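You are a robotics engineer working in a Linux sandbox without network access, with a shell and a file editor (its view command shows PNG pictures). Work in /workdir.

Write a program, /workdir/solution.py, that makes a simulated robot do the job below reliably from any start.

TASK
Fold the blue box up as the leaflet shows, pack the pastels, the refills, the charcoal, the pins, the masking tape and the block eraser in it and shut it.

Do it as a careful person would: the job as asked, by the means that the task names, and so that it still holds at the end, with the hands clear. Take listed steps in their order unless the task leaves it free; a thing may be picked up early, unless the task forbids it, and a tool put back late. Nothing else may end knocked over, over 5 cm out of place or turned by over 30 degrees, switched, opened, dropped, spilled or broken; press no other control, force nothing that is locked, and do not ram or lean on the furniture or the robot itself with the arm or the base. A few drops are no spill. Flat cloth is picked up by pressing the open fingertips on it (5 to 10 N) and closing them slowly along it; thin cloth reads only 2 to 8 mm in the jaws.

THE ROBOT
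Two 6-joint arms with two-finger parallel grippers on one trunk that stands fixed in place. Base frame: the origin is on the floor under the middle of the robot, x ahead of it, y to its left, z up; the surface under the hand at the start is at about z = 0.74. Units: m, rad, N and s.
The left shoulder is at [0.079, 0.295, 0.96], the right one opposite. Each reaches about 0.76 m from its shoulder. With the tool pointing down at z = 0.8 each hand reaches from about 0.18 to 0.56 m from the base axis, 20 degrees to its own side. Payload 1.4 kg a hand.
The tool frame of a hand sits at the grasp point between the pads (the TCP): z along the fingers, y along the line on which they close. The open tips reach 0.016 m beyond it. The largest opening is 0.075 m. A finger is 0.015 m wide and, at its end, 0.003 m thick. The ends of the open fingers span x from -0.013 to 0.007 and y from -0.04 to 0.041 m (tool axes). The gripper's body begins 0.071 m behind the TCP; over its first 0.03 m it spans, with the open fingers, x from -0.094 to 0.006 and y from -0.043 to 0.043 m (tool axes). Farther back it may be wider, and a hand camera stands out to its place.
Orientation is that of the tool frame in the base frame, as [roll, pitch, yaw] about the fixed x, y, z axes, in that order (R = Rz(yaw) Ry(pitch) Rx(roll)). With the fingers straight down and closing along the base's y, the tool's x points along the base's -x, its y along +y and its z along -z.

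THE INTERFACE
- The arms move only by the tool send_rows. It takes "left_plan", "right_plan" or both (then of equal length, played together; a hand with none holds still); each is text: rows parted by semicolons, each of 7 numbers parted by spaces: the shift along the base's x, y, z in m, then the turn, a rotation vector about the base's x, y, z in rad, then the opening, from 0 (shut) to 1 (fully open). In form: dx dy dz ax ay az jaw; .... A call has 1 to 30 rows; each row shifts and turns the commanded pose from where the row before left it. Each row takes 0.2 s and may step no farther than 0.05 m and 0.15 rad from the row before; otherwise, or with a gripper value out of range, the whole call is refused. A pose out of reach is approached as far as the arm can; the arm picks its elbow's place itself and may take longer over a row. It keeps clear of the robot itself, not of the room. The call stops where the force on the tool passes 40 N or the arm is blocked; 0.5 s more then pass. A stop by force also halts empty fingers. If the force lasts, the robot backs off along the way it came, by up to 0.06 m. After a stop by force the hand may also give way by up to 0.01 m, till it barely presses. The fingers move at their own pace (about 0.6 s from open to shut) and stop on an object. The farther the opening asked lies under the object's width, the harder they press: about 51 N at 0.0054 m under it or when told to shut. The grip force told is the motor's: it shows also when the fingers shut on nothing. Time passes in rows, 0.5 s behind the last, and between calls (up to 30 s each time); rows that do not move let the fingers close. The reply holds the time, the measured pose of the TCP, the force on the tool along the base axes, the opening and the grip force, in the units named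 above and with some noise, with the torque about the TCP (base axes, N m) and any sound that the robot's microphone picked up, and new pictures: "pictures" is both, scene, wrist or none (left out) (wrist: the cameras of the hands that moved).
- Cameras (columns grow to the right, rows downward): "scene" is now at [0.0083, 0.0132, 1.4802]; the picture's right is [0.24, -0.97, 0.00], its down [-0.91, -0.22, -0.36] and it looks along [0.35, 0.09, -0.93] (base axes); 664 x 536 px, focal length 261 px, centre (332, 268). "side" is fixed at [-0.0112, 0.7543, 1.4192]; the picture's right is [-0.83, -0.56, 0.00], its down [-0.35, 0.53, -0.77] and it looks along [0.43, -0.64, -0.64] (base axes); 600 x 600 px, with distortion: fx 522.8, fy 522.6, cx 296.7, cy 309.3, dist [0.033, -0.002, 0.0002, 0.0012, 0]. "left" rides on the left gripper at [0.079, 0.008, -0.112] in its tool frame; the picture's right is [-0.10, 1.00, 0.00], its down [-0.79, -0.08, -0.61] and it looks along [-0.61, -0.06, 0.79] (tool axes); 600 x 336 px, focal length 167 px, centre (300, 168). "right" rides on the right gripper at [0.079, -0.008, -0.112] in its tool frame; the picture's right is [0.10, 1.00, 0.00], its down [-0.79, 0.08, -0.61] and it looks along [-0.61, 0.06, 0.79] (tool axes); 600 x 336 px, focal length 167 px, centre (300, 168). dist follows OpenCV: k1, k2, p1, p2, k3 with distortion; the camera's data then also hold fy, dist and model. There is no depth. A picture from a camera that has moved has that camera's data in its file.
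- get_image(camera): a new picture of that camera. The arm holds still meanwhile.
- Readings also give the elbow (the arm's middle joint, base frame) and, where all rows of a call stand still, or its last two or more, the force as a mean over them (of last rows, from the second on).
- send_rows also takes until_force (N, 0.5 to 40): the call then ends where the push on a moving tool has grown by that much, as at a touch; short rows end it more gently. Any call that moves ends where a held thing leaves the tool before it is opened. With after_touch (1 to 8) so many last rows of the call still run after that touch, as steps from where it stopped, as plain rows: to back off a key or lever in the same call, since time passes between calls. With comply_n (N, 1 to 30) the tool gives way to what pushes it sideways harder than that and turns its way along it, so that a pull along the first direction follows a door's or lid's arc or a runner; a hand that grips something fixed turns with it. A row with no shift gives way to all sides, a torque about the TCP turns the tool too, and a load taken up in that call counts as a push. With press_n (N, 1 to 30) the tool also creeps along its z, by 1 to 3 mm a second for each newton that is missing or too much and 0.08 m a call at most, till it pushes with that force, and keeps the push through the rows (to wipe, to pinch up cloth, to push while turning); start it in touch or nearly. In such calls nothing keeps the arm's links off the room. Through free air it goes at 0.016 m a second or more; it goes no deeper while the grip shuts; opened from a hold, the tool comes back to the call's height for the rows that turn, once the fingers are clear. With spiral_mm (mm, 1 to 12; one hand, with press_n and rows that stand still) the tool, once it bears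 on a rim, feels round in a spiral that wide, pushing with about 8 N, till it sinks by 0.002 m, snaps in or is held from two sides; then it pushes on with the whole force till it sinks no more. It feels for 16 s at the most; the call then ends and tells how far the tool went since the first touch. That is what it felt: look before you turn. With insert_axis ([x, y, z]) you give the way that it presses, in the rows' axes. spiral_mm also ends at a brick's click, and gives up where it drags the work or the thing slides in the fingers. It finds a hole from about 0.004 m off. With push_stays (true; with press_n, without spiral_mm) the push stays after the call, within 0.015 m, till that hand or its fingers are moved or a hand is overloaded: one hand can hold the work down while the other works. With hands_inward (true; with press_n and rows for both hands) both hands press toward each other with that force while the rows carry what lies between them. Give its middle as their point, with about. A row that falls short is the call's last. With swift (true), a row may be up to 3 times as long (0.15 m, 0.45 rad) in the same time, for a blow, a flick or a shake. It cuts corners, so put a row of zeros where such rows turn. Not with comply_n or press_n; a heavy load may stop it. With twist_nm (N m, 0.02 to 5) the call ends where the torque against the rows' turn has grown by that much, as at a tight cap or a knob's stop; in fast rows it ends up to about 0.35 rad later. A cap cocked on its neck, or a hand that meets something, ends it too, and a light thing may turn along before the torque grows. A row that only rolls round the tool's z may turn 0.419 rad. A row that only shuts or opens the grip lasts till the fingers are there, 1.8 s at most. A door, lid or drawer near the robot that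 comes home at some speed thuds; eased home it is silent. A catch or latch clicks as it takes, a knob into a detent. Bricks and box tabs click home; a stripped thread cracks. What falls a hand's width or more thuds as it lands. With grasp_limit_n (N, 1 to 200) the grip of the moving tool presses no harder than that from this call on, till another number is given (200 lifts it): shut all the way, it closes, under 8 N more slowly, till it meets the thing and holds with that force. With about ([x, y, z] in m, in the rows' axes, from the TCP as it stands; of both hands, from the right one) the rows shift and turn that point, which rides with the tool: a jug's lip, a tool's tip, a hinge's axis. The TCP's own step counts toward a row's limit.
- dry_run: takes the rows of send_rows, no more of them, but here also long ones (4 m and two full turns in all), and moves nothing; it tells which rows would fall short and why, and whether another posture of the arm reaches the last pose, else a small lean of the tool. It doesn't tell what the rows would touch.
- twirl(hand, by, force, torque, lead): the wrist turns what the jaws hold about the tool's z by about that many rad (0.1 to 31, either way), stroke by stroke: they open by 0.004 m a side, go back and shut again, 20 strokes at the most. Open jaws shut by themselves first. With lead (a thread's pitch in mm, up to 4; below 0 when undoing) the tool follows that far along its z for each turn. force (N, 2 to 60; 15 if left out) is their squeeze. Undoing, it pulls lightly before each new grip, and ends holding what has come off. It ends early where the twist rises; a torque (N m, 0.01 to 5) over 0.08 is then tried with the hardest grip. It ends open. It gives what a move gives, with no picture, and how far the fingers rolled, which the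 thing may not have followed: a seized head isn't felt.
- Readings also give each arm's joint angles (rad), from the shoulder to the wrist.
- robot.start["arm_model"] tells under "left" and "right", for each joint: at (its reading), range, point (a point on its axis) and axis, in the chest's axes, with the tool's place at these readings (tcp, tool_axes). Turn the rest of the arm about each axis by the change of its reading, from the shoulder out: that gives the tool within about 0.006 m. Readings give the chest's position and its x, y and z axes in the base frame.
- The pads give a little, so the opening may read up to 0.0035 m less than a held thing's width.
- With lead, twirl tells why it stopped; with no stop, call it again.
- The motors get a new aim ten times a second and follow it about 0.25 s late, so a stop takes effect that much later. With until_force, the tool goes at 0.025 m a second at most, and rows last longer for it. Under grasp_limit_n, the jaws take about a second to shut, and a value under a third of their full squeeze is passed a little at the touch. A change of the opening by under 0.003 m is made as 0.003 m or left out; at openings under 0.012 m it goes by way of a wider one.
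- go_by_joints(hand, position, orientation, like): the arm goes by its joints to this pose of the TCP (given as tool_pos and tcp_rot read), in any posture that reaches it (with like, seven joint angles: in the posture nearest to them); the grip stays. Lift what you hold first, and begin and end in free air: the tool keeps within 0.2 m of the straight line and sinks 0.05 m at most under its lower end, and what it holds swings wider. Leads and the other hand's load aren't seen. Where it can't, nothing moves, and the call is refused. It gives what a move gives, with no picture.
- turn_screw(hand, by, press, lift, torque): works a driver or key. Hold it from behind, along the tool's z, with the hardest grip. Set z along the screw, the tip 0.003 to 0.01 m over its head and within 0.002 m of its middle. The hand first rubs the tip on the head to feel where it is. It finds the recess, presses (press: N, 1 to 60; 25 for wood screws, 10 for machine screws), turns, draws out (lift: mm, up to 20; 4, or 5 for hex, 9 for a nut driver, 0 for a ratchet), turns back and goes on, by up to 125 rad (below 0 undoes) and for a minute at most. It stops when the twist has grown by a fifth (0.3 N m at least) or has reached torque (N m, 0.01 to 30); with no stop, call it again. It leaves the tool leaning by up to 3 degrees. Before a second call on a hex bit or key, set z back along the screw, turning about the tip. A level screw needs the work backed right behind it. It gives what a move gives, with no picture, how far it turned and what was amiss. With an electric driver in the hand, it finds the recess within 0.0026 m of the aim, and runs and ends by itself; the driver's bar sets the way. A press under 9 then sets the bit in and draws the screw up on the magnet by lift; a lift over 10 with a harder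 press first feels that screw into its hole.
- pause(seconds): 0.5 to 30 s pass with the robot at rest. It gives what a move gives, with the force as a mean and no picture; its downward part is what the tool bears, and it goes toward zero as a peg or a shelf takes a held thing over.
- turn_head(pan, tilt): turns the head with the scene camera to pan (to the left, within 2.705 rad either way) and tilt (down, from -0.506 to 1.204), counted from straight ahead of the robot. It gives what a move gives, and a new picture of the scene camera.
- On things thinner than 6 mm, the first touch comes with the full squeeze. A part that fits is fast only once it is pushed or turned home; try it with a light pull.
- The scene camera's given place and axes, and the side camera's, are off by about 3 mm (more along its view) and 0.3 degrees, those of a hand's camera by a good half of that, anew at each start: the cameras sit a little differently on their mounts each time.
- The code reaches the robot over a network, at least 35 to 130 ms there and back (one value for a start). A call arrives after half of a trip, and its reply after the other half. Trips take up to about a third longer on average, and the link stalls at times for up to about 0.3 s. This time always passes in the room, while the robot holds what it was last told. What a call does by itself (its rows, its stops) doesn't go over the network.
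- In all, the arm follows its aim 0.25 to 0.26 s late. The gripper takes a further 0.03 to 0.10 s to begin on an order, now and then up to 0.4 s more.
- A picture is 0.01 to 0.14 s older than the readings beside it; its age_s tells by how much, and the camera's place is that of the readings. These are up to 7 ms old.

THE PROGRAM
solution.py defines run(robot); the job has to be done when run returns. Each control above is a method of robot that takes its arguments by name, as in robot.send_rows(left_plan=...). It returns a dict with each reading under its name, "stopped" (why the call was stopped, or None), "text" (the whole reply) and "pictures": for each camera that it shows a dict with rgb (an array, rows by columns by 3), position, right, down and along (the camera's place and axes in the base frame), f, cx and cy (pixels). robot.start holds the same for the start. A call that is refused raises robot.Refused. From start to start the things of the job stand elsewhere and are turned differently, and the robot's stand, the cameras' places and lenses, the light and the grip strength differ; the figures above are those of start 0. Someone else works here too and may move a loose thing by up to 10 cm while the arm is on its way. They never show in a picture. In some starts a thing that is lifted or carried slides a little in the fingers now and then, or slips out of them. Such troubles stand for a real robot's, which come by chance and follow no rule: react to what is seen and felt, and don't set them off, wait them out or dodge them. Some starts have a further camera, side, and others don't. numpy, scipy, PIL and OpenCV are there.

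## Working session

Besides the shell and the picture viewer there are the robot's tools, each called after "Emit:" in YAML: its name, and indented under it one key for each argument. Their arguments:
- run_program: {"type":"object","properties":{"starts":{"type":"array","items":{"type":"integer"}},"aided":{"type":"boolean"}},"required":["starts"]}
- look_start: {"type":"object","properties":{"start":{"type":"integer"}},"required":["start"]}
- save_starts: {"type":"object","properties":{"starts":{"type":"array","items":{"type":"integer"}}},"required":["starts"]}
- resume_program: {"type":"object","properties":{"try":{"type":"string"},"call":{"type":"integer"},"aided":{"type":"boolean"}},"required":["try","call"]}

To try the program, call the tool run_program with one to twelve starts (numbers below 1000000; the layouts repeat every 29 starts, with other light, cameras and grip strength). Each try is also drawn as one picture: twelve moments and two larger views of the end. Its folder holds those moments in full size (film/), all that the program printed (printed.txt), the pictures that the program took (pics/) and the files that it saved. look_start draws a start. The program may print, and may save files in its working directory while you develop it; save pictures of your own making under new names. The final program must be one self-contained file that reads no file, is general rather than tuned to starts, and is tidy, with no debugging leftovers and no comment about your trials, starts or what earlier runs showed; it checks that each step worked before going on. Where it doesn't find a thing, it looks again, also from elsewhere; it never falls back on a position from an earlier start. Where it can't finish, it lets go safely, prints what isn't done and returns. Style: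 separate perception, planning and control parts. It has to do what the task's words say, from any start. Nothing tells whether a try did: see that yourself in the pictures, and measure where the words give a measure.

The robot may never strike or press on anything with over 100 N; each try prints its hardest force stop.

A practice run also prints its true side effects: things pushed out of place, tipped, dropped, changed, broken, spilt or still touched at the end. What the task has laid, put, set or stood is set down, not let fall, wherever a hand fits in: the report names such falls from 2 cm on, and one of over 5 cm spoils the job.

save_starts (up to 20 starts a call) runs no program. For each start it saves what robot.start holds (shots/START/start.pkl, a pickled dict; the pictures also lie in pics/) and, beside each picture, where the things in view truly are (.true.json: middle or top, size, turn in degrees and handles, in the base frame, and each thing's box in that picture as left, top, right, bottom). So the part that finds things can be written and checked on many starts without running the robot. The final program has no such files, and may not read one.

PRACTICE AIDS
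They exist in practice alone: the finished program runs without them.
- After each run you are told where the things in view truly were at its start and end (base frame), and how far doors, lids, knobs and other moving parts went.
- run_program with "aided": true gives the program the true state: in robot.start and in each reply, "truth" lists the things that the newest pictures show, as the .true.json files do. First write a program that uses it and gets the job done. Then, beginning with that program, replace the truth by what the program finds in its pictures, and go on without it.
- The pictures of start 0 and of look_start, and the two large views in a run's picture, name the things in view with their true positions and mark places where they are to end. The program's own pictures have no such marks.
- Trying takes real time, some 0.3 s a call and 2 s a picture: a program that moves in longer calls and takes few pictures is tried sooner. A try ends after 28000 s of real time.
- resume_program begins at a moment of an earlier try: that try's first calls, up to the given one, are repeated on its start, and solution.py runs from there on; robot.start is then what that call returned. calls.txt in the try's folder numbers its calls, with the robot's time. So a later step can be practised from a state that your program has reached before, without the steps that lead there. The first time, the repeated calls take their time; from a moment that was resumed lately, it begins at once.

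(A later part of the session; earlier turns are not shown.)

Emit:
run_program:
  starts: [145,146,143,148,137,121,122,123]
  aided: true

```text
start 145: the program ran to its end; ended at 1109 s after 502 calls; force stops 3, the hardest at 43 N; side effects: none; picture: runs/108_start145/film.png
truly, at the start (base frame, m): blue box middle [0.448, -0.008, 0.741], turned 14.0 degrees; pastels middle [0.371, 0.411, 0.753], turned -77.0 degrees; blue box inside top [0.448, -0.006, 0.743], turned 14.0 degrees; refills middle [0.54, -0.273, 0.753], turned 94.0 degrees; charcoal middle [0.455, 0.424, 0.753], turned -87.0 degrees; pins middle [0.455, -0.273, 0.753], turned 84.0 degrees; masking tape middle [0.539, 0.437, 0.754], turned -78.0 degrees; block eraser middle [0.37, -0.273, 0.753], turned 93.0 degrees; blue box left front ear middle [0.356, -0.134, 0.741], turned to -0.0 degrees (shut 90.0, open 0.0); blue box left side middle [0.331, -0.037, 0.741], turned to 0.0 degrees (shut 90.0, open 0.0); blue box front wall middle [0.472, -0.103, 0.741], turned to -0.0 degrees (shut 90.0, open 0.0); blue box left back ear middle [0.308, 0.057, 0.741], turned to 0.0 degrees (shut 90.0, open 0.0); blue box wall top middle [0.478, -0.129, 0.741], turned to -0.0 degrees (shut 90.0, open 0.0); blue box inner wall middle [0.485, -0.154, 0.741], turned to -0.0 degrees (shut 90.0, open 0.0); blue box back wall middle [0.424, 0.087, 0.741], turned to -0.0 degrees (shut 90.0, open 0.0); cork pad middle [0.455, -0.273, 0.742], turned 90.0 degrees
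truly, at the end (base frame, m): blue box middle [0.447, -0.034, 0.741], turned 19.0 degrees; pastels middle [0.371, 0.416, 0.753], turned -78.0 degrees; blue box inside top [0.447, -0.032, 0.743], turned 19.0 degrees; refills middle [0.54, -0.273, 0.753], turned 94.0 degrees; charcoal middle [0.455, 0.427, 0.753], turned -88.0 degrees; pins middle [0.455, -0.273, 0.753], turned 84.0 degrees; masking tape middle [0.539, 0.439, 0.754], turned -80.0 degrees; block eraser middle [0.37, -0.273, 0.753], turned 93.0 degrees; felt pad middle [0.455, 0.428, 0.742], turned -83.0 degrees; blue box lid flap middle [0.358, 0.23, 0.742], turned to 0.1 degrees (shut 90.0, open 0.0); cork pad middle [0.455, -0.273, 0.742], turned 90.0 degrees; blue box left front ear middle [0.402, -0.127, 0.77], turned to 84.0 degrees (shut 90.0, open 0.0); blue box lid middle [0.386, 0.146, 0.742], turned to 0.0 degrees (shut 90.0, open 0.0); blue box left lid wing middle [0.281, 0.114, 0.742], turned to 0.3 degrees (shut 90.0, open 0.0); blue box inner wall middle [0.482, -0.136, 0.807], turned to 16.5 degrees (shut 90.0, open 0.0); blue box right lid wing middle [0.49, 0.184, 0.742], turned to 0.5 degrees (shut 90.0, open 0.0)
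truly, parts that move: blue box left front ear turns from 90 (shut) to 0 (open) degrees: -0 at the start, -13.7 to 145.7 on the way, 84 at the end; blue box left side turns from 90 (shut) to 0 (open) degrees: 0 at the start, 0 to 142.7 on the way, 78.2 at the end; blue box front wall turns from 90 (shut) to 0 (open) degrees: -0 at the start, -0.2 to 92.5 on the way, 50 at the end; blue box left back ear turns from 90 (shut) to 0 (open) degrees: 0 at the start, -13.9 to 156.9 on the way, 89.8 at the end; blue box wall top turns from 90 (shut) to 0 (open) degrees: -0 at the start, -8 to 85.4 on the way, 19.3 at the end; blue box inner wall turns from 90 (shut) to 0 (open) degrees: -0 at the start, -0 to 50.1 on the way, 16.5 at the end; blue box back wall turns from 90 (shut) to 0 (open) degrees: -0 at the start, -0.8 to 10 on the way, -0 at the end; blue box lid flap turns from 90 (shut) to 0 (open) degrees: 0 at the start, 0 to 0.1 on the way, 0.1 at the end
| 0@12 pi:15 sw:84 | 1@44 [Trouble stopped in row 10 (right hand): the force on the tool passed] pi:1 [Trouble stopped in row 4 (right hand): the force on the tool passed ] pi:1 pi:15 sw:84 | 2@141 <l:83 | 3@143 <l:84 | 4@148 tu:85 | 5@175 tu:84 | 6@194 tu:90 | 7@214 tu:91 | 8@234 pi:3 pi:14 pi:16 pi:19 [Trouble the wall top does not bend] cr:47,14,22 [Trouble the wall top does not bend] cr:47,11,17 [Trouble the wall top does not bend] cr:46,11/16,22/14 [Trouble the wall top does not bend] cr:47,11/15,19/14 [Trouble the wall top does not bend] cr:48,9/15,21/13 [Trouble stopped in row 11 (right hand): the force on the tool passed] cr:47,39/19,0/16 FAILED t=1108 cpu=63

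start 146: the program ran to its end; ended at 1045 s after 478 calls; force stops 2, the hardest at 48 N; side effects: none; picture: runs/108_start146/film.png
truly, at the start (base frame, m): blue box middle [0.463, -0.062, 0.741], turned 42.0 degrees; pastels middle [0.514, 0.29, 0.753], turned 92.0 degrees; blue box inside top [0.462, -0.06, 0.743], turned 42.0 degrees; refills middle [0.359, -0.353, 0.753], turned 174.0 degrees; charcoal middle [0.429, 0.293, 0.753], turned 82.0 degrees; pins middle [0.344, -0.437, 0.753], turned 164.0 degrees; masking tape middle [0.344, 0.295, 0.754], turned 91.0 degrees; block eraser middle [0.329, -0.52, 0.753], turned 173.0 degrees; blue box left side middle [0.373, -0.141, 0.741], turned to 0.0 degrees (shut 90.0, open 0.0); blue box left front ear middle [0.44, -0.216, 0.741], turned to -0.0 degrees (shut 90.0, open 0.0); blue box left back ear middle [0.309, -0.069, 0.741], turned to 0.0 degrees (shut 90.0, open 0.0); blue box front wall middle [0.528, -0.135, 0.741], turned to -0.0 degrees (shut 90.0, open 0.0); felt pad middle [0.429, 0.293, 0.742], turned 88.0 degrees; blue box wall top middle [0.546, -0.155, 0.741], turned to -0.0 degrees (shut 90.0, open 0.0); blue box back wall middle [0.398, 0.011, 0.741], turned to -0.0 degrees (shut 90.0, open 0.0); blue box inner wall middle [0.563, -0.175, 0.741], turned to -0.0 degrees (shut 90.0, open 0.0)
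truly, at the end (base frame, m): blue box middle [0.37, -0.092, 0.741], turned 4.0 degrees; pastels middle [0.514, 0.29, 0.753], turned 92.0 degrees; blue box inside top [0.369, -0.091, 0.743], turned 4.0 degrees; refills middle [0.359, -0.353, 0.753], turned 174.0 degrees; charcoal middle [0.429, 0.293, 0.753], turned 82.0 degrees; pins middle [0.344, -0.437, 0.753], turned 164.0 degrees; masking tape middle [0.344, 0.296, 0.754], turned 91.0 degrees; block eraser middle [0.329, -0.52, 0.753], turned 173.0 degrees; cork pad middle [0.344, -0.437, 0.742], turned 170.0 degrees; felt pad middle [0.429, 0.293, 0.742], turned 88.0 degrees; blue box inner wall middle [0.376, -0.178, 0.804], turned to 21.0 degrees (shut 90.0, open 0.0); blue box wall top middle [0.377, -0.193, 0.782], turned to 53.4 degrees (shut 90.0, open 0.0); blue box left front ear middle [0.303, -0.171, 0.77], turned to 83.8 degrees (shut 90.0, open 0.0); blue box front wall middle [0.376, -0.18, 0.76], turned to 53.0 degrees (shut 90.0, open 0.0); blue box lid flap middle [0.348, 0.185, 0.742], turned to 0.1 degrees (shut 90.0, open 0.0); blue box right front ear middle [0.448, -0.16, 0.771], turned to 84.1 degrees (shut 90.0, open 0.0)
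truly, parts that move: blue box left side turns from 90 (shut) to 0 (open) degrees: 0 at the start, 0 to 144.2 on the way, 78.4 at the end; blue box left front ear turns from 90 (shut) to 0 (open) degrees: -0 at the start, -17.4 to 145.2 on the way, 83.8 at the end; blue box left back ear turns from 90 (shut) to 0 (open) degrees: 0 at the start, -17.7 to 155.8 on the way, 89.2 at the end; blue box front wall turns from 90 (shut) to 0 (open) degrees: -0 at the start, -0.3 to 95.7 on the way, 53 at the end; blue box wall top turns from 90 (shut) to 0 (open) degrees: -0 at the start, -16.4 to 95.8 on the way, 53.4 at the end; blue box back wall turns from 90 (shut) to 0 (open) degrees: -0 at the start, -1.2 to 9.2 on the way, 0 at the end; blue box inner wall turns from 90 (shut) to 0 (open) degrees: -0 at the start, -5.2 to 92.6 on the way, 21 at the end; blue box lid flap turns from 90 (shut) to 0 (open) degrees: 0 at the start, 0 to 0.2 on the way, 0.1 at the end
| 0@12 pi:33/16 sw:18 sw:85 | 1@118 pi:19 sw:84 | 2@150 <l:83 | 3@152 <l:84 | 4@154 tu:84 | 5@175 tu:84 | 6@195 tu:89 | 7@213 tu:88 | 8@231 pi:9/14 pi:19/22 [Trouble the wall top does not bend] cr:45,19/1,2/31 [Trouble the wall top does not bend] cr:44,9/1,20/26 [Trouble the wall top does not bend] cr:46,-3/2,30/25 [Trouble the wall top does not bend] cr:47,7/13,24/19 [Trouble stopped in row 9 (right hand): the force on the tool passed ] cr:51,17,25/22 cr:56/51,14/49,46/15 [Trouble stopped in row 12 (right hand): the force on the tool passed] tu:54,50/53,25/21 FAILED t=1045 cpu=43

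start 143: the program ran to its end; ended at 1524 s after 738 calls; force stops 0; side effects: none; picture: runs/108_start143/film.png
truly, at the start (base frame, m): blue box middle [0.437, 0.067, 0.741], turned -6.0 degrees; pastels middle [0.503, 0.459, 0.753], turned -117.0 degrees; blue box inside top [0.437, 0.068, 0.743], turned -6.0 degrees; refills middle [0.35, -0.376, 0.753], turned -4.0 degrees; charcoal middle [0.576, 0.414, 0.753], turned -127.0 degrees; pins middle [0.362, -0.291, 0.753], turned -14.0 degrees; masking tape middle [0.648, 0.37, 0.754], turned -118.0 degrees; block eraser middle [0.374, -0.207, 0.753], turned -5.0 degrees; blue box left back ear middle [0.328, 0.177, 0.741], turned to 0.0 degrees (shut 90.0, open 0.0); blue box left front ear middle [0.306, -0.019, 0.741], turned to -0.0 degrees (shut 90.0, open 0.0); blue box left side middle [0.317, 0.08, 0.741], turned to 0.0 degrees (shut 90.0, open 0.0); blue box left lid wing middle [0.349, 0.271, 0.741], turned to 0.0 degrees (shut 90.0, open 0.0); blue box back wall middle [0.448, 0.164, 0.741], turned to -0.0 degrees (shut 90.0, open 0.0); blue box inner wall middle [0.42, -0.083, 0.741], turned to 0.0 degrees (shut 90.0, open 0.0); blue box wall top middle [0.423, -0.057, 0.741], turned to -0.0 degrees (shut 90.0, open 0.0); blue box front wall middle [0.426, -0.03, 0.741], turned to -0.0 degrees (shut 90.0, open 0.0)
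truly, at the end (base frame, m): blue box middle [0.383, -0.073, 0.741], turned 7.0 degrees; pastels middle [0.333, -0.053, 0.751], turned -172.0 degrees; blue box inside top [0.382, -0.071, 0.743], turned 7.0 degrees; refills middle [0.425, -0.086, 0.751], turned 8.0 degrees; charcoal middle [0.34, -0.105, 0.751], turned -174.0 degrees; pins middle [0.44, -0.039, 0.751], turned -37.0 degrees; masking tape middle [0.393, -0.033, 0.752], turned -111.0 degrees; block eraser middle [0.431, -0.112, 0.751], turned 8.0 degrees; cork pad middle [0.362, -0.293, 0.742], turned -8.0 degrees; blue box left front ear middle [0.324, -0.151, 0.765], turned to 89.6 degrees (shut 90.0, open 0.0); blue box wall top middle [0.391, -0.143, 0.789], turned to 84.1 degrees (shut 90.0, open 0.0); blue box front wall middle [0.392, -0.146, 0.765], turned to 89.4 degrees (shut 90.0, open 0.0); blue box inner wall middle [0.391, -0.139, 0.766], turned to 95.0 degrees (shut 90.0, open 0.0); blue box lid flap middle [0.39, -0.135, 0.766], turned to 85.7 degrees (shut 90.0, open 0.0); felt pad middle [0.576, 0.414, 0.742], turned -121.0 degrees; handset back shell middle [0.553, -0.59, 0.75], turned -90.0 degrees
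truly, parts that move: blue box left back ear turns from 90 (shut) to 0 (open) degrees: 0 at the start, -16.4 to 157.1 on the way, 89.4 at the end; blue box left front ear turns from 90 (shut) to 0 (open) degrees: -0 at the start, -16.1 to 145.9 on the way, 89.6 at the end; blue box left side turns from 90 (shut) to 0 (open) degrees: 0 at the start, 0 to 143.7 on the way, 89.6 at the end; blue box left lid wing turns from 90 (shut) to 0 (open) degrees: 0 at the start, 0 to 152.1 on the way, 88.3 at the end; blue box back wall turns from 90 (shut) to 0 (open) degrees: -0 at the start, -3 to 90.6 on the way, 87.4 at the end; blue box inner wall turns from 90 (shut) to 0 (open) degrees: 0 at the start, -1.7 to 111.1 on the way, 95 at the end; blue box wall top turns from 90 (shut) to 0 (open) degrees: -0 at the start, -4.5 to 100.6 on the way, 84.1 at the end; blue box front wall turns from 90 (shut) to 0 (open) degrees: -0 at the start, -0.5 to 90.5 on the way, 89.4 at the end
| 0@12 pi:20 sw:85 | 1@84 pi:18 sw:83 | 2@116 <l:82 | 3@119 <l:83 | 4@122 tu:84 | 5@140 tu:84 | 6@167 tu:90 | 7@184 tu:88 | 8@203 pi:10 pi:21 [Trouble the wall top does not bend] cr:45,-4/2,33/26 [Trouble the wall top does not bend] cr:51,20/4,5/27 cr:47,63/50,4/20 tu:90,74/79,38/100 pr:90 | 9@402 pi:19 sw:74 | 10@443 pi:18 sw:89 | 11@492 pi:19 sw:89 | 12@527 pas:+2-0 y0 | 13@545 ref:+0+1 y0 | 14@563 cha:-2+0 y0 | 15@582 pin:+0+1 y0 | 16@601 mas:+0+4 y0 | 17@619 blo:+0+2 y2 | 18@640 <l:87 | 19@643 <l:88 | 20@645 | 21@647 li:13 pu:38 | 22@685 cl:96,90/93 pr:91 pr:92 | END@737 t=1524 cpu=129

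start 148: the program ran to its end; ended at 1833 s after 832 calls; force stops 0; side effects: none; picture: runs/108_start148/film.png
truly, at the start (base frame, m): blue box middle [0.386, -0.085, 0.741], turned -24.0 degrees; pastels middle [0.402, 0.311, 0.753], turned -100.0 degrees; blue box inside top [0.387, -0.084, 0.743], turned -24.0 degrees; refills middle [0.38, -0.385, 0.753], turned -81.0 degrees; charcoal middle [0.484, 0.291, 0.753], turned -110.0 degrees; pins middle [0.465, -0.378, 0.753], turned -91.0 degrees; masking tape middle [0.567, 0.271, 0.754], turned -101.0 degrees; block eraser middle [0.55, -0.371, 0.753], turned -82.0 degrees; blue box front wall middle [0.347, -0.175, 0.741], turned to -0.0 degrees (shut 90.0, open 0.0); blue box wall top middle [0.336, -0.199, 0.741], turned to -0.0 degrees (shut 90.0, open 0.0); blue box left back ear middle [0.316, 0.052, 0.741], turned to 0.0 degrees (shut 90.0, open 0.0); blue box inner wall middle [0.325, -0.223, 0.741], turned to 0.0 degrees (shut 90.0, open 0.0); blue box left lid wing middle [0.364, 0.136, 0.741], turned to 0.0 degrees (shut 90.0, open 0.0); blue box right front ear middle [0.456, -0.225, 0.741], turned to -0.0 degrees (shut 90.0, open 0.0); blue box left front ear middle [0.236, -0.128, 0.741], turned to -0.0 degrees (shut 90.0, open 0.0); blue box left side middle [0.276, -0.036, 0.741], turned to 0.0 degrees (shut 90.0, open 0.0)
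truly, at the end (base frame, m): blue box middle [0.372, -0.113, 0.741], turned -2.0 degrees; pastels middle [0.328, -0.086, 0.751], turned -2.0 degrees; blue box inside top [0.372, -0.112, 0.743], turned -2.0 degrees; refills middle [0.414, -0.129, 0.751], turned -1.0 degrees; charcoal middle [0.332, -0.141, 0.751], turned 178.0 degrees; pins middle [0.428, -0.09, 0.751], turned -94.0 degrees; masking tape middle [0.389, -0.077, 0.752], turned 133.0 degrees; block eraser middle [0.415, -0.151, 0.751], turned 178.0 degrees; cork pad middle [0.465, -0.378, 0.742], turned -85.0 degrees; blue box left front ear middle [0.302, -0.181, 0.765], turned to 89.6 degrees (shut 90.0, open 0.0); blue box wall top middle [0.369, -0.184, 0.788], turned to 93.0 degrees (shut 90.0, open 0.0); blue box front wall middle [0.369, -0.188, 0.765], turned to 89.4 degrees (shut 90.0, open 0.0); felt pad middle [0.495, 0.329, 0.742], turned -107.0 degrees; blue box inner wall middle [0.369, -0.18, 0.765], turned to 86.1 degrees (shut 90.0, open 0.0); blue box lid flap middle [0.37, -0.176, 0.769], turned to 86.9 degrees (shut 90.0, open 0.0); rocker button middle [0.53, -0.53, 0.748], turned -90.0 degrees
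truly, parts that move: blue box front wall turns from 90 (shut) to 0 (open) degrees: -0 at the start, -0.2 to 91 on the way, 89.4 at the end; blue box wall top turns from 90 (shut) to 0 (open) degrees: -0 at the start, -6.1 to 102.8 on the way, 93 at the end; blue box left back ear turns from 90 (shut) to 0 (open) degrees: 0 at the start, -19.4 to 156.3 on the way, 89.4 at the end; blue box inner wall turns from 90 (shut) to 0 (open) degrees: 0 at the start, -0.2 to 113.9 on the way, 86.1 at the end; blue box left lid wing turns from 90 (shut) to 0 (open) degrees: 0 at the start, 0 to 152.6 on the way, 88.2 at the end; blue box right front ear turns from 90 (shut) to 0 (open) degrees: -0 at the start, -11.7 to 160 on the way, 89.6 at the end; blue box left front ear turns from 90 (shut) to 0 (open) degrees: -0 at the start, -19 to 145.1 on the way, 89.6 at the end; blue box left side turns from 90 (shut) to 0 (open) degrees: 0 at the start, 0 to 144.9 on the way, 89.8 at the end
| 0@12 pi:6 pi:23 sw:83 | 1@59 pi:16 sw:82 | 2@98 <l:82 | 3@101 <l:83 | 4@104 tu:83 | 5@125 tu:71/84 tu:89 | 6@175 tu:90 | 7@193 tu:92 | 8@219 pi:8/11 pi:16/20 pi:31 [Trouble the wall top does not bend] cr:42,4,31 [Trouble the wall top does not bend] cr:44,7/2,20/24 [Trouble the wall top does not bend] cr:47,-3/1,30/24 cr:42,49,25 tu:54,25/37,77/66 cr:47/40,16/54,57/26 tu:89,94/81,54/98 pr:89 | 9@500 pi:21 sw:77 | 10@533 pi:12 pi:22 sw:88 | 11@581 pi:17 sw:90 | 12@616 [Slipped stopped in row 4 (left hand): the held thing left the tool; ] pas:+4+0 y1 | 13@647 ref:+3-2 y2 | 14@666 cha:+8-2 y1 | 15@684 pin:-5-1 y0 | 16@703 mas:+3+2 y0 | 17@722 blo:+4+4 y3 | 18@740 <l:88 | 19@744 <l:89 | 20@746 | 21@748 li:13 pu:38 | 22@784 cl:95,86/95 pr:89/95 pr:90 | END@831 t=1833 cpu=149

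start 137: the program ran to its end; ended at 1462 s after 721 calls; force stops 0; side effects: none; picture: runs/108_start137/film.png
truly, at the start (base frame, m): blue box middle [0.445, -0.019, 0.741], turned 13.0 degrees; pastels middle [0.34, 0.435, 0.753], turned -110.0 degrees; blue box inside top [0.444, -0.017, 0.743], turned 13.0 degrees; refills middle [0.597, -0.295, 0.753], turned 91.0 degrees; charcoal middle [0.418, 0.401, 0.753], turned -120.0 degrees; pins middle [0.512, -0.291, 0.753], turned 81.0 degrees; masking tape middle [0.496, 0.366, 0.754], turned -111.0 degrees; block eraser middle [0.427, -0.287, 0.753], turned 90.0 degrees; blue box left lid wing middle [0.294, 0.144, 0.741], turned to 0.0 degrees (shut 90.0, open 0.0); blue box left back ear middle [0.306, 0.048, 0.741], turned to 0.0 degrees (shut 90.0, open 0.0); blue box lid middle [0.401, 0.166, 0.741], turned to 0.0 degrees (shut 90.0, open 0.0); blue box left side middle [0.328, -0.046, 0.741], turned to 0.0 degrees (shut 90.0, open 0.0); blue box back wall middle [0.422, 0.076, 0.741], turned to -0.0 degrees (shut 90.0, open 0.0); blue box lid flap middle [0.381, 0.252, 0.741], turned to 0.0 degrees (shut 90.0, open 0.0); cork pad middle [0.512, -0.291, 0.742], turned 87.0 degrees; rocker button middle [0.58, -0.43, 0.748], turned -90.0 degrees
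truly, at the end (base frame, m): blue box middle [0.348, -0.091, 0.741], turned 0.0 degrees; pastels middle [0.299, -0.064, 0.751], turned 179.0 degrees; blue box inside top [0.348, -0.089, 0.743], turned 0.0 degrees; refills middle [0.387, -0.106, 0.751], turned 0.0 degrees; charcoal middle [0.304, -0.119, 0.751], turned 180.0 degrees; pins middle [0.404, -0.064, 0.751], turned 81.0 degrees; masking tape middle [0.362, -0.054, 0.752], turned -112.0 degrees; block eraser middle [0.388, -0.138, 0.751], turned 178.0 degrees; felt pad middle [0.418, 0.401, 0.742], turned -114.0 degrees; blue box wall top middle [0.348, -0.162, 0.788], turned to 91.5 degrees (shut 90.0, open 0.0); blue box left front ear middle [0.281, -0.162, 0.765], turned to 89.6 degrees (shut 90.0, open 0.0); blue box front wall middle [0.348, -0.165, 0.765], turned to 89.4 degrees (shut 90.0, open 0.0); blue box lid flap middle [0.348, -0.154, 0.773], turned to 88.0 degrees (shut 90.0, open 0.0); blue box inner wall middle [0.348, -0.158, 0.765], turned to 87.6 degrees (shut 90.0, open 0.0); cork pad middle [0.511, -0.291, 0.742], turned 87.0 degrees; blue box right front ear middle [0.416, -0.162, 0.765], turned to 89.6 degrees (shut 90.0, open 0.0)
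truly, parts that move: blue box left lid wing turns from 90 (shut) to 0 (open) degrees: 0 at the start, 0 to 150.1 on the way, 87.7 at the end; blue box left back ear turns from 90 (shut) to 0 (open) degrees: 0 at the start, -24 to 157.2 on the way, 89.4 at the end; blue box lid turns from 90 (shut) to 0 (open) degrees: 0 at the start, -0.5 to 93.8 on the way, 91.4 at the end; blue box left side turns from 90 (shut) to 0 (open) degrees: 0 at the start, 0 to 146.7 on the way, 89.6 at the end; blue box back wall turns from 90 (shut) to 0 (open) degrees: -0 at the start, -2.1 to 90.6 on the way, 87.3 at the end; blue box lid flap turns from 90 (shut) to 0 (open) degrees: 0 at the start, 0 to 144.3 on the way, 88 at the end; blue box left front ear turns from 90 (shut) to 0 (open) degrees: -0 at the start, -23.6 to 145.3 on the way, 89.6 at the end; blue box front wall turns from 90 (shut) to 0 (open) degrees: -0 at the start, -0.2 to 90.5 on the way, 89.4 at the end
| 0@12 pi:48/20 sw:18 sw:87 | 1@153 pi:18 sw:84 | 2@185 <l:86 | 3@187 <l:84 | 4@189 tu:84 | 5@209 tu:84 | 6@230 tu:91 | 7@248 tu:90 | 8@266 pi:7 pi:12/15 pi:16 pi:28 cr:43,65/49,9/28 tu:89,61/79,92/100 pr:91 | 9@406 pi:20 sw:76 | 10@437 pi:24/19 sw:87 | 11@481 pi:19 sw:89 | 12@515 pas:-0+1 y0 | 13@533 ref:-2+2 y1 | 14@554 cha:+2-1 y0 | 15@573 pin:-3+1 y0 | 16@592 mas:+1+1 y0 | 17@611 blo:-1-2 y1 | 18@629 <l:87 | 19@632 <l:88 | 20@634 | 21@636 li:13 pu:39 | 22@670 cl:95,87/93 pr:88/94 pr:90 | END@720 t=1462 cpu=103

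start 121: the program ran to its end; ended at 1001 s after 453 calls; force stops 3, the hardest at 51 N; side effects: none; picture: runs/108_start121/film.png
truly, at the start (base frame, m): blue box middle [0.441, -0.107, 0.741], turned 6.0 degrees; pastels middle [0.598, 0.316, 0.753], turned 93.0 degrees; blue box inside top [0.441, -0.105, 0.743], turned 6.0 degrees; refills middle [0.484, -0.518, 0.753], turned 32.0 degrees; charcoal middle [0.513, 0.318, 0.753], turned 83.0 degrees; pins middle [0.444, -0.443, 0.753], turned 22.0 degrees; masking tape middle [0.428, 0.32, 0.754], turned 92.0 degrees; block eraser middle [0.404, -0.368, 0.753], turned 31.0 degrees; blue box left front ear middle [0.332, -0.219, 0.741], turned to -0.0 degrees (shut 90.0, open 0.0); blue box wall top middle [0.454, -0.231, 0.741], turned to -0.0 degrees (shut 90.0, open 0.0); blue box inner wall middle [0.456, -0.257, 0.741], turned to 0.0 degrees (shut 90.0, open 0.0); blue box front wall middle [0.451, -0.204, 0.741], turned to -0.0 degrees (shut 90.0, open 0.0); blue box left side middle [0.321, -0.119, 0.741], turned to 0.0 degrees (shut 90.0, open 0.0); blue box right front ear middle [0.57, -0.194, 0.741], turned to -0.0 degrees (shut 90.0, open 0.0); cork pad middle [0.444, -0.443, 0.742], turned 28.0 degrees; blue box right side middle [0.56, -0.095, 0.741], turned to 0.0 degrees (shut 90.0, open 0.0)
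truly, at the end (base frame, m): blue box middle [0.333, 0.033, 0.742], turned -4.0 degrees; pastels middle [0.594, 0.335, 0.753], turned 77.0 degrees; blue box inside top [0.333, 0.034, 0.743], turned -4.0 degrees; refills middle [0.484, -0.518, 0.753], turned 32.0 degrees; charcoal middle [0.513, 0.358, 0.753], turned 68.0 degrees; pins middle [0.444, -0.443, 0.753], turned 22.0 degrees; masking tape middle [0.43, 0.379, 0.754], turned 78.0 degrees; block eraser middle [0.404, -0.368, 0.753], turned 31.0 degrees; blue box lid flap middle [0.351, 0.311, 0.742], turned to 0.1 degrees (shut 90.0, open 0.0); cork pad middle [0.444, -0.443, 0.742], turned 28.0 degrees; blue box left lid wing middle [0.236, 0.233, 0.742], turned to 0.3 degrees (shut 90.0, open 0.0); blue box lid middle [0.346, 0.223, 0.742], turned to 0.0 degrees (shut 90.0, open 0.0); felt pad middle [0.513, 0.36, 0.742], turned 73.0 degrees; blue box right lid wing middle [0.455, 0.219, 0.742], turned to 0.4 degrees (shut 90.0, open 0.0); blue box inner wall middle [0.326, -0.085, 0.8], turned to 15.6 degrees (shut 90.0, open 0.0); blue box left back ear middle [0.262, 0.108, 0.77], turned to 89.6 degrees (shut 90.0, open 0.0)
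truly, parts that move: blue box left front ear turns from 90 (shut) to 0 (open) degrees: -0 at the start, -21.9 to 145.8 on the way, 83.7 at the end; blue box wall top turns from 90 (shut) to 0 (open) degrees: -0 at the start, -9.4 to 89.7 on the way, 23.1 at the end; blue box inner wall turns from 90 (shut) to 0 (open) degrees: 0 at the start, -9.3 to 87.6 on the way, 15.6 at the end; blue box front wall turns from 90 (shut) to 0 (open) degrees: -0 at the start, -0.2 to 93.1 on the way, 39.8 at the end; blue box left side turns from 90 (shut) to 0 (open) degrees: 0 at the start, 0 to 146 on the way, 77.8 at the end; blue box right front ear turns from 90 (shut) to 0 (open) degrees: -0 at the start, -14.2 to 145.7 on the way, 83.7 at the end; blue box right side turns from 90 (shut) to 0 (open) degrees: 0 at the start, 0 to 143 on the way, 77.1 at the end; blue box lid flap turns from 90 (shut) to 0 (open) degrees: 0 at the start, 0 to 0.2 on the way, 0.1 at the end
| 0@12 [Trouble stopped in row 4 (right hand): the force on the tool passed ] pi:1 pi:9 pi:21 sw:86 | 1@69 pi:16 sw:83 | 2@113 <l:85 | 3@116 <l:82 | 4@119 tu:85 | 5@138 tu:84 | 6@159 tu:90 | 7@180 tu:90 | 8@200 pi:7/12 pi:19 [Trouble the wall top does not bend] cr:41,-9/1,42/29 [Trouble the wall top does not bend] cr:40/45,9/1,9/24 [Trouble stopped in row 9 (right hand): the force on the tool passed ] cr:35/38,31/10,8/26 [Trouble stopped in row 10 (right hand): the force on the tool passed] cr:35/40,16,26/16 [Trouble the wall top does not bend] cr:38,23/16,11/16 [Trouble the wall top does not bend] cr:41,13/23,25/16 FAILED t=1001 cpu=52

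start 122: the program ran to its end; ended at 1811 s after 861 calls; force stops 2, the hardest at 52 N; side effects: none; picture: runs/108_start122/film.png
truly, at the start (base frame, m): blue box middle [0.444, -0.031, 0.741], turned -11.0 degrees; pastels middle [0.505, 0.389, 0.753], turned 85.0 degrees; blue box inside top [0.444, -0.029, 0.743], turned -11.0 degrees; refills middle [0.486, -0.366, 0.753], turned 68.0 degrees; charcoal middle [0.421, 0.402, 0.753], turned 75.0 degrees; pins middle [0.41, -0.328, 0.753], turned 58.0 degrees; masking tape middle [0.337, 0.416, 0.754], turned 84.0 degrees; block eraser middle [0.333, -0.291, 0.753], turned 67.0 degrees; blue box inner wall middle [0.415, -0.179, 0.741], turned to 0.0 degrees (shut 90.0, open 0.0); blue box wall top middle [0.42, -0.153, 0.741], turned to -0.0 degrees (shut 90.0, open 0.0); blue box left front ear middle [0.307, -0.106, 0.741], turned to -0.0 degrees (shut 90.0, open 0.0); blue box front wall middle [0.425, -0.127, 0.741], turned to -0.0 degrees (shut 90.0, open 0.0); blue box left side middle [0.326, -0.008, 0.741], turned to 0.0 degrees (shut 90.0, open 0.0); cork pad middle [0.41, -0.328, 0.742], turned 64.0 degrees; blue box left back ear middle [0.344, 0.087, 0.741], turned to 0.0 degrees (shut 90.0, open 0.0); blue box left lid wing middle [0.372, 0.18, 0.741], turned to 0.0 degrees (shut 90.0, open 0.0)
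truly, at the end (base frame, m): blue box middle [0.381, -0.081, 0.741], turned 7.0 degrees; pastels middle [0.333, -0.063, 0.751], turned 6.0 degrees; blue box inside top [0.381, -0.08, 0.743], turned 7.0 degrees; refills middle [0.425, -0.093, 0.751], turned 7.0 degrees; charcoal middle [0.344, -0.113, 0.751], turned 7.0 degrees; pins middle [0.441, -0.049, 0.751], turned 72.0 degrees; masking tape middle [0.395, -0.044, 0.752], turned 92.0 degrees; block eraser middle [0.428, -0.119, 0.751], turned -173.0 degrees; felt pad middle [0.421, 0.402, 0.742], turned 81.0 degrees; cork pad middle [0.409, -0.329, 0.742], turned 64.0 degrees; blue box left front ear middle [0.323, -0.16, 0.765], turned to 89.6 degrees (shut 90.0, open 0.0); blue box wall top middle [0.39, -0.152, 0.789], turned to 84.5 degrees (shut 90.0, open 0.0); blue box front wall middle [0.39, -0.155, 0.765], turned to 89.5 degrees (shut 90.0, open 0.0); blue box lid flap middle [0.389, -0.144, 0.773], turned to 86.7 degrees (shut 90.0, open 0.0); blue box inner wall middle [0.39, -0.149, 0.766], turned to 95.9 degrees (shut 90.0, open 0.0); rocker button middle [0.58, -0.43, 0.748], turned -90.0 degrees
truly, parts that move: blue box inner wall turns from 90 (shut) to 0 (open) degrees: 0 at the start, -1 to 120 on the way, 95.9 at the end; blue box wall top turns from 90 (shut) to 0 (open) degrees: -0 at the start, -7.2 to 111.6 on the way, 84.5 at the end; blue box left front ear turns from 90 (shut) to 0 (open) degrees: -0 at the start, -22.9 to 144.4 on the way, 89.6 at the end; blue box front wall turns from 90 (shut) to 0 (open) degrees: -0 at the start, -0.2 to 92.9 on the way, 89.5 at the end; blue box left side turns from 90 (shut) to 0 (open) degrees: 0 at the start, 0 to 146.4 on the way, 89.6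 at the end; blue box left back ear turns from 90 (shut) to 0 (open) degrees: 0 at the start, -23.3 to 157 on the way, 90.1 at the end; blue box left lid wing turns from 90 (shut) to 0 (open) degrees: 0 at the start, 0 to 150.2 on the way, 87.7 at the end; blue box lid flap turns from 90 (shut) to 0 (open) degrees: 0 at the start, 0 to 146.9 on the way, 86.7 at the end
| 0@12 pi:20 sw:84 | 1@65 pi:18 sw:83 | 2@101 <l:83 | 3@107 <l:82 | 4@109 tu:83 | 5@128 tu:84 | 6@147 tu:92 | 7@166 tu:90 | 8@194 pi:10/14 pi:19 cr:46/38,-5/61,83/25 [Trouble the inner wall does not come home] tu:40/50,41/61,92/50 cr:41,49,27 tu:56/52,22/47,93/68 cr:26/29,46/40,55 [Trouble stopped in row 15 (right hand): the force on the tool passed] tu:54/51,35,57 cr:48,59/46,8/23 [Trouble stopped in row 15 (right hand): the force on the tool passed] tu:51,58/39,24/47 cr:43,51/47,23/28 tu:91,115/79,43/100 pr:90 | 9@530 pi:22 sw:77 | 10@561 pi:21 sw:87 | 11@605 pi:20 sw:88 | 12@639 pas:+4-0 y1 | 13@658 ref:+3+1 y1 | 14@677 cha:+7-1 y1 | 15@696 pin:-7-1 y0 pin:-0+0 y0 | 16@730 mas:+4+2 y0 | 17@748 blo:-1+2 y1 | 18@766 <l:87 | 19@769 <l:88 | 20@771 | 21@773 li:13 pu:38 | 22@808 cl:95,86/92 pr:91 pr:93 | END@860 t=1811 cpu=152

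start 123: the program ran to its end; ended at 1581 s after 760 calls; force stops 2, the hardest at 51 N; side effects: none; picture: runs/108_start123/film.png
truly, at the start (base frame, m): blue box middle [0.463, -0.107, 0.741], turned 12.0 degrees; pastels middle [0.578, 0.291, 0.753], turned 76.0 degrees; blue box inside top [0.463, -0.106, 0.743], turned 12.0 degrees; refills middle [0.314, -0.414, 0.753], turned -84.0 degrees; charcoal middle [0.498, 0.317, 0.753], turned 66.0 degrees; pins middle [0.399, -0.411, 0.753], turned -94.0 degrees; masking tape middle [0.417, 0.343, 0.754], turned 75.0 degrees; block eraser middle [0.484, -0.408, 0.753], turned -85.0 degrees; blue box left front ear middle [0.366, -0.23, 0.741], turned to -0.0 degrees (shut 90.0, open 0.0); blue box left side middle [0.346, -0.132, 0.741], turned to 0.0 degrees (shut 90.0, open 0.0); blue box front wall middle [0.483, -0.203, 0.741], turned to -0.0 degrees (shut 90.0, open 0.0); blue box wall top middle [0.489, -0.229, 0.741], turned to -0.0 degrees (shut 90.0, open 0.0); blue box inner wall middle [0.494, -0.255, 0.741], turned to 0.0 degrees (shut 90.0, open 0.0); cork pad middle [0.399, -0.411, 0.742], turned -88.0 degrees; blue box left back ear middle [0.326, -0.037, 0.741], turned to 0.0 degrees (shut 90.0, open 0.0); felt pad middle [0.498, 0.317, 0.742], turned 72.0 degrees
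truly, at the end (base frame, m): blue box middle [0.383, -0.083, 0.741], turned 6.0 degrees; pastels middle [0.337, -0.061, 0.751], turned -174.0 degrees; blue box inside top [0.383, -0.082, 0.743], turned 6.0 degrees; refills middle [0.427, -0.098, 0.751], turned 5.0 degrees; charcoal middle [0.345, -0.115, 0.751], turned 6.0 degrees; pins middle [0.44, -0.053, 0.751], turned -88.0 degrees; masking tape middle [0.396, -0.046, 0.752], turned 83.0 degrees; block eraser middle [0.427, -0.122, 0.751], turned 7.0 degrees; cork pad middle [0.399, -0.411, 0.742], turned -88.0 degrees; blue box left front ear middle [0.323, -0.161, 0.765], turned to 89.6 degrees (shut 90.0, open 0.0); blue box wall top middle [0.39, -0.154, 0.789], turned to 88.1 degrees (shut 90.0, open 0.0); felt pad middle [0.501, 0.323, 0.742], turned 74.0 degrees; blue box front wall middle [0.391, -0.157, 0.765], turned to 89.4 degrees (shut 90.0, open 0.0); blue box inner wall middle [0.39, -0.15, 0.766], turned to 91.0 degrees (shut 90.0, open 0.0); blue box lid flap middle [0.389, -0.146, 0.764], turned to 85.1 degrees (shut 90.0, open 0.0); rocker button middle [0.58, -0.53, 0.748], turned -90.0 degrees
truly, parts that move: blue box left front ear turns from 90 (shut) to 0 (open) degrees: -0 at the start, -14.7 to 146.6 on the way, 89.6 at the end; blue box left side turns from 90 (shut) to 0 (open) degrees: 0 at the start, 0 to 143.2 on the way, 89.7 at the end; blue box front wall turns from 90 (shut) to 0 (open) degrees: -0 at the start, -0.4 to 90.5 on the way, 89.4 at the end; blue box wall top turns from 90 (shut) to 0 (open) degrees: -0 at the start, -12.6 to 98 on the way, 88.1 at the end; blue box inner wall turns from 90 (shut) to 0 (open) degrees: 0 at the start, 0 to 110.9 on the way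, 91 at the end; blue box left back ear turns from 90 (shut) to 0 (open) degrees: 0 at the start, -14.9 to 155.8 on the way, 89.4 at the end; blue box lid flap turns from 90 (shut) to 0 (open) degrees: 0 at the start, 0 to 143.7 on the way, 85.1 at the end; blue box lid turns from 90 (shut) to 0 (open) degrees: 0 at the start, -0.6 to 94.8 on the way, 94.6 at the end
| 0@12 pi:15 sw:86/83 | 1@68 pi:12 [Trouble stopped in row 8 (right hand): the force on the tool passed ] pi:16 sw:81 sw:88 | 2@136 <l:82 | 3@138 <l:86 | 4@140 tu:85 | 5@160 tu:84 | 6@182 tu:89 | 7@201 tu:88 | 8@222 pi:4/8 pi:14 pi:15/19 pi:24 [Trouble the wall top does not bend] cr:44,7/11,25/19 cr:45,49,20 [Trouble stopped in row 15 (right hand): the force on the tool passed] tu:51,27/32,56/51 cr:45,65/50,7/25 tu:89,99/80,88/99 pr:90 | 9@427 pi:20 sw:74 | 10@460 pi:19 sw:88 | 11@506 pi:20 sw:92 | 12@544 pas:+4+2 y1 | 13@566 ref:+2-0 y1 | 14@584 cha:+2+1 y1 | 15@602 pin:-1+0 y0 | 16@621 [Trouble no sign of the masking tape] mas:+2+2 y0 | 17@645 blo:-3+5 y5 | 18@663 <l:88 | 19@666 <l:91 | 20@668 | 21@670 li:12 pu:38 | 22@704 cl:88,93 pr:94 pr:95 | END@759 t=1581 cpu=140
```

```bash
cd /workdir; for r in runs/106_start11{3,5,8,9} runs/106_start120 runs/102_start1{08,09,10,11}; do echo $r $(grep -o '| 9@[^|]*' $r/printed.txt); grep -E "^#[0-9]+ (Crack|Pinch inner)" $r/trace.txt | cut -c1-150; done
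```

```text
runs/106_start113 | 9@203 pi:21 cr:41,41/58,47/26 tu:91,9/80,104/99 pr:91
#105 Pinch inner room 20 hand=right cost=4 offset=15 sense=-1 roll=44   
#203 Pinch inner room 20 hand=right cost=4 offset=15 sense=-1 roll=44   
#214 Crack  room 5 hand=right cost=0 tilt=0  hold 0,62 
runs/106_start115 | 9@181 cr:39,69/57,13/30 tu:89,104/79,8/100 pr:91
#80 Pinch inner room 20 hand=right cost=3 offset=15 sense=-1 roll=44   
#91 Pinch inner room 20 hand=right cost=2 offset=15 sense=-1 roll=44   
#181 Crack  room 7 hand=right cost=0 tilt=0  hold 0,62 
runs/106_start118 | 9@209 cr:44,68/51,6/27 tu:87,85/80,47/99 pr:90
#113 Pinch inner room 20 hand=right cost=5 offset=15 sense=-1 roll=44   
#124 Pinch inner room 20 hand=right cost=3 offset=15 sense=-1 roll=44   
#209 Crack  room 16 hand=right cost=0 tilt=0  hold 0,62 -> 465,-165,-8 by WallGrip
#217 Crack  room 16 hand=right cost=0 tilt=0  hold 0,62 
runs/106_start119 | 9@194 [Trouble row 2 (row 2: the arm would meet the robot's body; short by ] cr:38,14/2,21/37 [Trouble row 2 (row 2: the arm would meet the robot's body; short by ] cr:45,11/5,25/29 [Trouble row 2 (row 2: the arm would meet the robot's body; short by ] cr:46,9/6,26 cr:45/39,10/53,64/26 tu:89,99/79,28/100 pr:89
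#84 Pinch inner room 20 hand=right cost=5 offset=15 sense=-1 roll=44   
#95 Pinch inner room 20 hand=right cost=3 offset=15 sense=-1 roll=44   
#194 Crack  room 3 hand=right cost=0 tilt=0  hold 0,62 -> 355,-135,16 by WallGrip
#205 Crack  room 2 hand=right cost=0 tilt=0  hold 0,62 
#231 Crack  room 1 hand=right cost=0 tilt=0  hold 0,62 
#258 Crack  room 1 hand=right cost=0 tilt=0  hold 0,62 
#287 Crack  room 1 hand=right cost=0 tilt=0  hold 0,62 
runs/106_start120 | 9@224 cr:44,66/50,7/27 tu:91,97/80,86/100 pr:90
#110 Pinch inner room 20 hand=right cost=3 offset=15 sense=-1 roll=44   
#121 Pinch inner room 20 hand=right cost=2 offset=15 sense=-1 roll=44   
#224 Crack  room 7 hand=right cost=0 tilt=0  hold 0,62 
runs/102_start108 | 9@246 pi:16 pi:18 [Trouble row 2 (row 2: the arm would meet the robot's body; short by ] cr:46/36,1,43/27 [Trouble the inner wall is not between the fingers] cr:34,1,22 cr:46,62/45,6/26 tu:88,80,13/100 pr:90
#147 Pinch inner room 20 hand=right cost=9 offset=15 sense=-1 roll=37   
#159 Pinch inner room 20 hand=right cost=9 offset=15 sense=-1 roll=37   
#246 Pinch inner room 20 hand=right cost=10 offset=15 sense=-1 roll=37   
#259 Pinch inner room 20 hand=right cost=10 offset=15 sense=-1 roll=37   
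#270 Crack  room 7 hand=right cost=0 tilt=0  hold 0,62 -> 365,-30,24 by WallGrip
#279 Crack  room 7 hand=right cost=0 tilt=0  hold 0,62 
#309 Crack  room 2 hand=right cost=0 tilt=0  hold 0,62 
#325 Crack  room 2 hand=right cost=0 tilt=0  hold 0,62 
runs/102_start109 | 9@230 pi:18/22 cr:46,69/50,3/26 tu:53,34/53,70/51 cr:45,51/55,17/12 [Trouble the inner wall does not come home] tu:58/51,-3/56,102/45 cr:48,44/51,17/9 tu:57/52,6/38,99/69 cr:40,62/53,14/25 tu:89,97/79,86/100 pr:90
#127 Pinch inner room 20 hand=right cost=3 offset=15 sense=-1 roll=44   
#230 Pinch inner room 20 hand=right cost=4 offset=15 sense=-1 roll=44   
#243 Crack  room 2 hand=right cost=0 tilt=0  hold 0,62 
#328 Crack  room 2 hand=right cost=0 tilt=0  hold 0,62 
#377 Crack  room 5 hand=right cost=0 tilt=0  hold 0,62 
#456 Crack  room 5 hand=right cost=0 tilt=0  hold 0,62 
runs/102_start110 | 9@189 pi:21 cr:42,71/54,8/28 tu:56/51,20/57,93/57 cr:45/39,13/57,59/18 tu:54,19/55,93/58 cr:41,50/54,22/17 tu:55/51,22/55,98/57 cr:42,47/59,24/10 tu:55/52,34/57,77/56 cr:46/39,6/60,56/6 tu:51,89/60,13/50 cr:37,69/61,-1/7 [Trouble stopped in row 2 (right hand): the force on the tool passed ] tu:93/90,114/80,42/99 pr:89
#103 Pinch inner room 20 hand=right cost=5 offset=15 sense=-1 roll=44   
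#189 Pinch inner room 20 hand=right cost=4 offset=15 sense=-1 roll=44   
#200 Crack  room 20 hand=right cost=0 tilt=0  hold 0,62 -> 365,-75,16 by WallGrip
#209 Crack  room 20 hand=right cost=0 tilt=0  hold 0,62 
#284 Crack  room 20 hand=right cost=0 tilt=0  hold 0,62 
#367 Crack  room 20 hand=right cost=0 tilt=0  hold 0,62 
#441 Crack  room 20 hand=right cost=0 tilt=0  hold 0,62 
#526 Crack  room 20 hand=right cost=0 tilt=0  hold 0,62 
#600 Crack  room 19 hand=right cost=0 tilt=0  hold 0,62 
runs/102_start111 | 9@273 pi:19 cr:49,60/47,11/25 tu:91,47/79,61/100 pr:91
#176 Pinch inner room 20 hand=right cost=8 offset=15 sense=-1 roll=44   
#273 Pinch inner room 20 hand=right cost=5 offset=15 sense=-1 roll=44   
#286 Crack  room 16 hand=right cost=0 tilt=0  hold 0,62 -> 435,-105,0 by WallGrip
#295 Crack  room 15 hand=right cost=0 tilt=0  hold 0,62 
```

```bash
cd /workdir; for r in runs/108_*; do echo $r; grep -E "^#[0-9]+ (Crack|Pinch inner|=> .*(crack|pinch_up \('inner))" $r/trace.txt | head -9 | cut -c1-170; done
```

```text
runs/108_start121
#200 Pinch inner room 20 hand=right cost=5 offset=15 sense=-1 roll=44   
#212 => @200 pinch_up ('inner',) box 348,-52,-1 (err 1.6,2.0,0.1) inn=7/12
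#212 Pinch inner room 20 hand=right cost=4 offset=15 sense=-1 roll=44   
#224 => @212 pinch_up ('inner',) box 359,-37,-6 (err 0.1,2.7,0.6) inn=19/21
#224 Crack  room 20 hand=right cost=0 tilt=0  hold 0,100 
#262 => @224 crack_strip () box 357,-39,-6 (err -0.3,0.9,0.1) fro=41/39 top=-9/1 inn=42/29
#262 Crack  room 20 hand=right cost=0 tilt=0  hold 0,100 
#297 => @262 crack_strip () box 357,-40,-5 (err 2.0,2.0,0.6) fro=40/45 top=9/1 inn=9/24
#297 Crack  room 20 hand=right cost=0 tilt=0  hold 0,100 
runs/108_start122
#194 Pinch inner room 20 hand=right cost=5 offset=15 sense=-1 roll=44   
#206 => @194 pinch_up ('inner',) box 383,-19,-2 (err 4.7,6.1,0.0) inn=10/14
#206 Pinch inner room 20 hand=right cost=5 offset=15 sense=-1 roll=44   
#217 => @206 pinch_up ('inner',) box 393,-10,-6 (err 3.1,6.1,0.3) inn=19/22
#217 Crack  room 20 hand=right cost=0 tilt=0  hold 0,100 -> 365,-30,0 by WallGrip
#226 Crack  room 20 hand=right cost=0 tilt=0  hold 0,100 
#251 => @217 crack_strip () box 371,-31,0 (err 2.9,4.7,0.1) fro=46/38 top=-5/61 inn=83/25
#271 Crack  room 19 hand=right cost=0 tilt=0  hold 0,100 
#295 => @271 crack_strip () box 371,-36,-0 (err 2.2,5.9,0.6) fro=41/41 top=49/48 inn=27/27
runs/108_start123
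#222 Pinch inner room 20 hand=right cost=7 offset=15 sense=-1 roll=44   
#233 => @222 pinch_up ('inner',) box 372,-47,0 (err -3.0,-0.5,-0.8) inn=4/8
#233 Pinch inner room 20 hand=right cost=8 offset=15 sense=-1 roll=44   
#244 => @233 pinch_up ('inner',) box 381,-32,-7 (err -3.4,2.5,0.1) inn=14/15
#244 Pinch inner room 20 hand=right cost=8 offset=15 sense=-1 roll=44   
#255 => @244 pinch_up ('inner',) box 396,-24,-15 (err -2.1,2.5,0.5) inn=15/19
#255 Pinch inner room 20 hand=right cost=11 offset=15 sense=-1 roll=37   
#266 => @255 pinch_up ('inner',) box 398,-18,-16 (err -2.8,1.7,0.2) inn=24/26 !ffe=83/69
#266 Crack  room 20 hand=right cost=0 tilt=0  hold 0,100 -> 375,-75,0 by WallGrip
runs/108_start137
#266 Pinch inner room 20 hand=right cost=10 offset=15 sense=-1 roll=37   
#278 => @266 pinch_up ('inner',) box 380,-3,-17 (err 7.7,1.0,0.6) inn=7/10
#278 Pinch inner room 20 hand=right cost=9 offset=15 sense=-1 roll=37   
#289 => @278 pinch_up ('inner',) box 394,5,-21 (err 8.1,0.3,0.2) inn=12/15
#289 Pinch inner room 14 hand=right cost=9 offset=15 sense=-1 roll=37   
#300 => @289 pinch_up ('inner',) box 409,14,-25 (err 9.5,0.9,-0.2) inn=16/19
#300 Pinch inner room 20 hand=right cost=6 offset=15 sense=-1 roll=44   -> 355,-45,8 by WallGrip
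#309 Pinch inner room 20 hand=right cost=6 offset=15 sense=-1 roll=44   
#321 => @300 pinch_up ('inner',) box 364,-28,3 (err 7.1,0.0,0.2) inn=28/29
runs/108_start143
#203 Pinch inner room 20 hand=left cost=5 offset=15 sense=-1 roll=44   -> 345,45,-8 by WallGrip
#211 Pinch inner room 20 hand=left cost=5 offset=15 sense=-1 roll=44   
#223 => @203 pinch_up ('inner',) box 358,62,-8 (err 2.8,-1.4,-0.0) inn=10/11 !ffe=85/75
#223 Pinch inner room 20 hand=left cost=5 offset=15 sense=-1 roll=44   
#237 => @223 pinch_up ('inner',) box 359,74,-8 (err 5.2,0.1,-0.2) inn=21/22 !ffe=85/67
#237 Crack  room 20 hand=right cost=5 tilt=10  hold 0,100 -> 335,45,8 by WallGrip
#246 Crack  room 19 hand=right cost=5 tilt=10  hold 0,100 
#283 => @237 crack_strip () box 341,44,8 (err 4.8,-2.6,-0.4) fro=45/45 top=-4/2 inn=33/26 !ffe=70/84
#283 Crack  room 18 hand=right cost=5 tilt=10  hold 0,100 
runs/108_start145
#234 Pinch inner room 20 hand=right cost=5 offset=15 sense=-1 roll=44   
#247 => @234 pinch_up ('inner',) box 387,5,3 (err -3.0,-4.5,-0.2) inn=3/5
#247 Pinch inner room 20 hand=right cost=6 offset=15 sense=-1 roll=44   
#258 => @247 pinch_up ('inner',) box 397,24,-3 (err -1.6,-0.5,0.1) inn=14/14
#258 Pinch inner room 20 hand=right cost=9 offset=15 sense=-1 roll=37   
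#270 => @258 pinch_up ('inner',) box 408,40,-6 (err -2.1,-1.2,0.5) inn=16/16
#270 Pinch inner room 13 hand=right cost=9 offset=15 sense=-1 roll=37   
#282 => @270 pinch_up ('inner',) box 417,53,-8 (err -2.1,-1.2,0.1) inn=19/21
#282 Crack  room 19 hand=right cost=0 tilt=0  hold 0,100 -> 425,-15,16 by WallGrip
runs/108_start146
#231 Pinch inner room 20 hand=right cost=4 offset=15 sense=-1 roll=44   
#244 => @231 pinch_up ('inner',) box 363,-84,5 (err 1.9,2.3,-1.4) inn=9/14
#244 Pinch inner room 20 hand=right cost=5 offset=15 sense=-1 roll=44   
#255 => @244 pinch_up ('inner',) box 365,-65,4 (err 1.7,2.8,-0.9) inn=19/22
#255 Crack  room 18 hand=right cost=0 tilt=0  hold 0,100 
#290 => @255 crack_strip () box 363,-67,4 (err 0.2,2.8,-0.9) fro=45/43 top=19/1 inn=2/31
#290 Crack  room 18 hand=right cost=0 tilt=0  hold 0,100 
#329 => @290 crack_strip () box 365,-74,5 (err 1.9,0.6,-0.1) fro=44/45 top=9/1 inn=20/26
#329 Crack  room 19 hand=right cost=0 tilt=0  hold 0,100 
runs/108_start148
#219 Pinch inner room 20 hand=right cost=8 offset=15 sense=-1 roll=44   
#230 => @219 pinch_up ('inner',) box 370,-43,-1 (err 1.7,2.3,-0.0) inn=8/11 !ffe=88/95
#230 Pinch inner room 20 hand=right cost=7 offset=15 sense=-1 roll=44   
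#241 => @230 pinch_up ('inner',) box 371,-25,-2 (err 2.1,5.8,0.1) inn=16/20
#241 Pinch inner room 20 hand=right cost=9 offset=15 sense=-1 roll=44   
#252 => @241 pinch_up ('inner',) box 378,-15,-2 (err 2.9,2.3,-0.1) inn=31/30
#252 Crack  room 20 hand=right cost=0 tilt=0  hold 0,100 -> 375,-75,0 by WallGrip
#261 Crack  room 20 hand=right cost=0 tilt=0  hold 0,100 
#298 => @252 crack_strip () box 374,-72,1 (err -0.7,4.0,0.5) fro=42/43 top=4/1 inn=31/32
```

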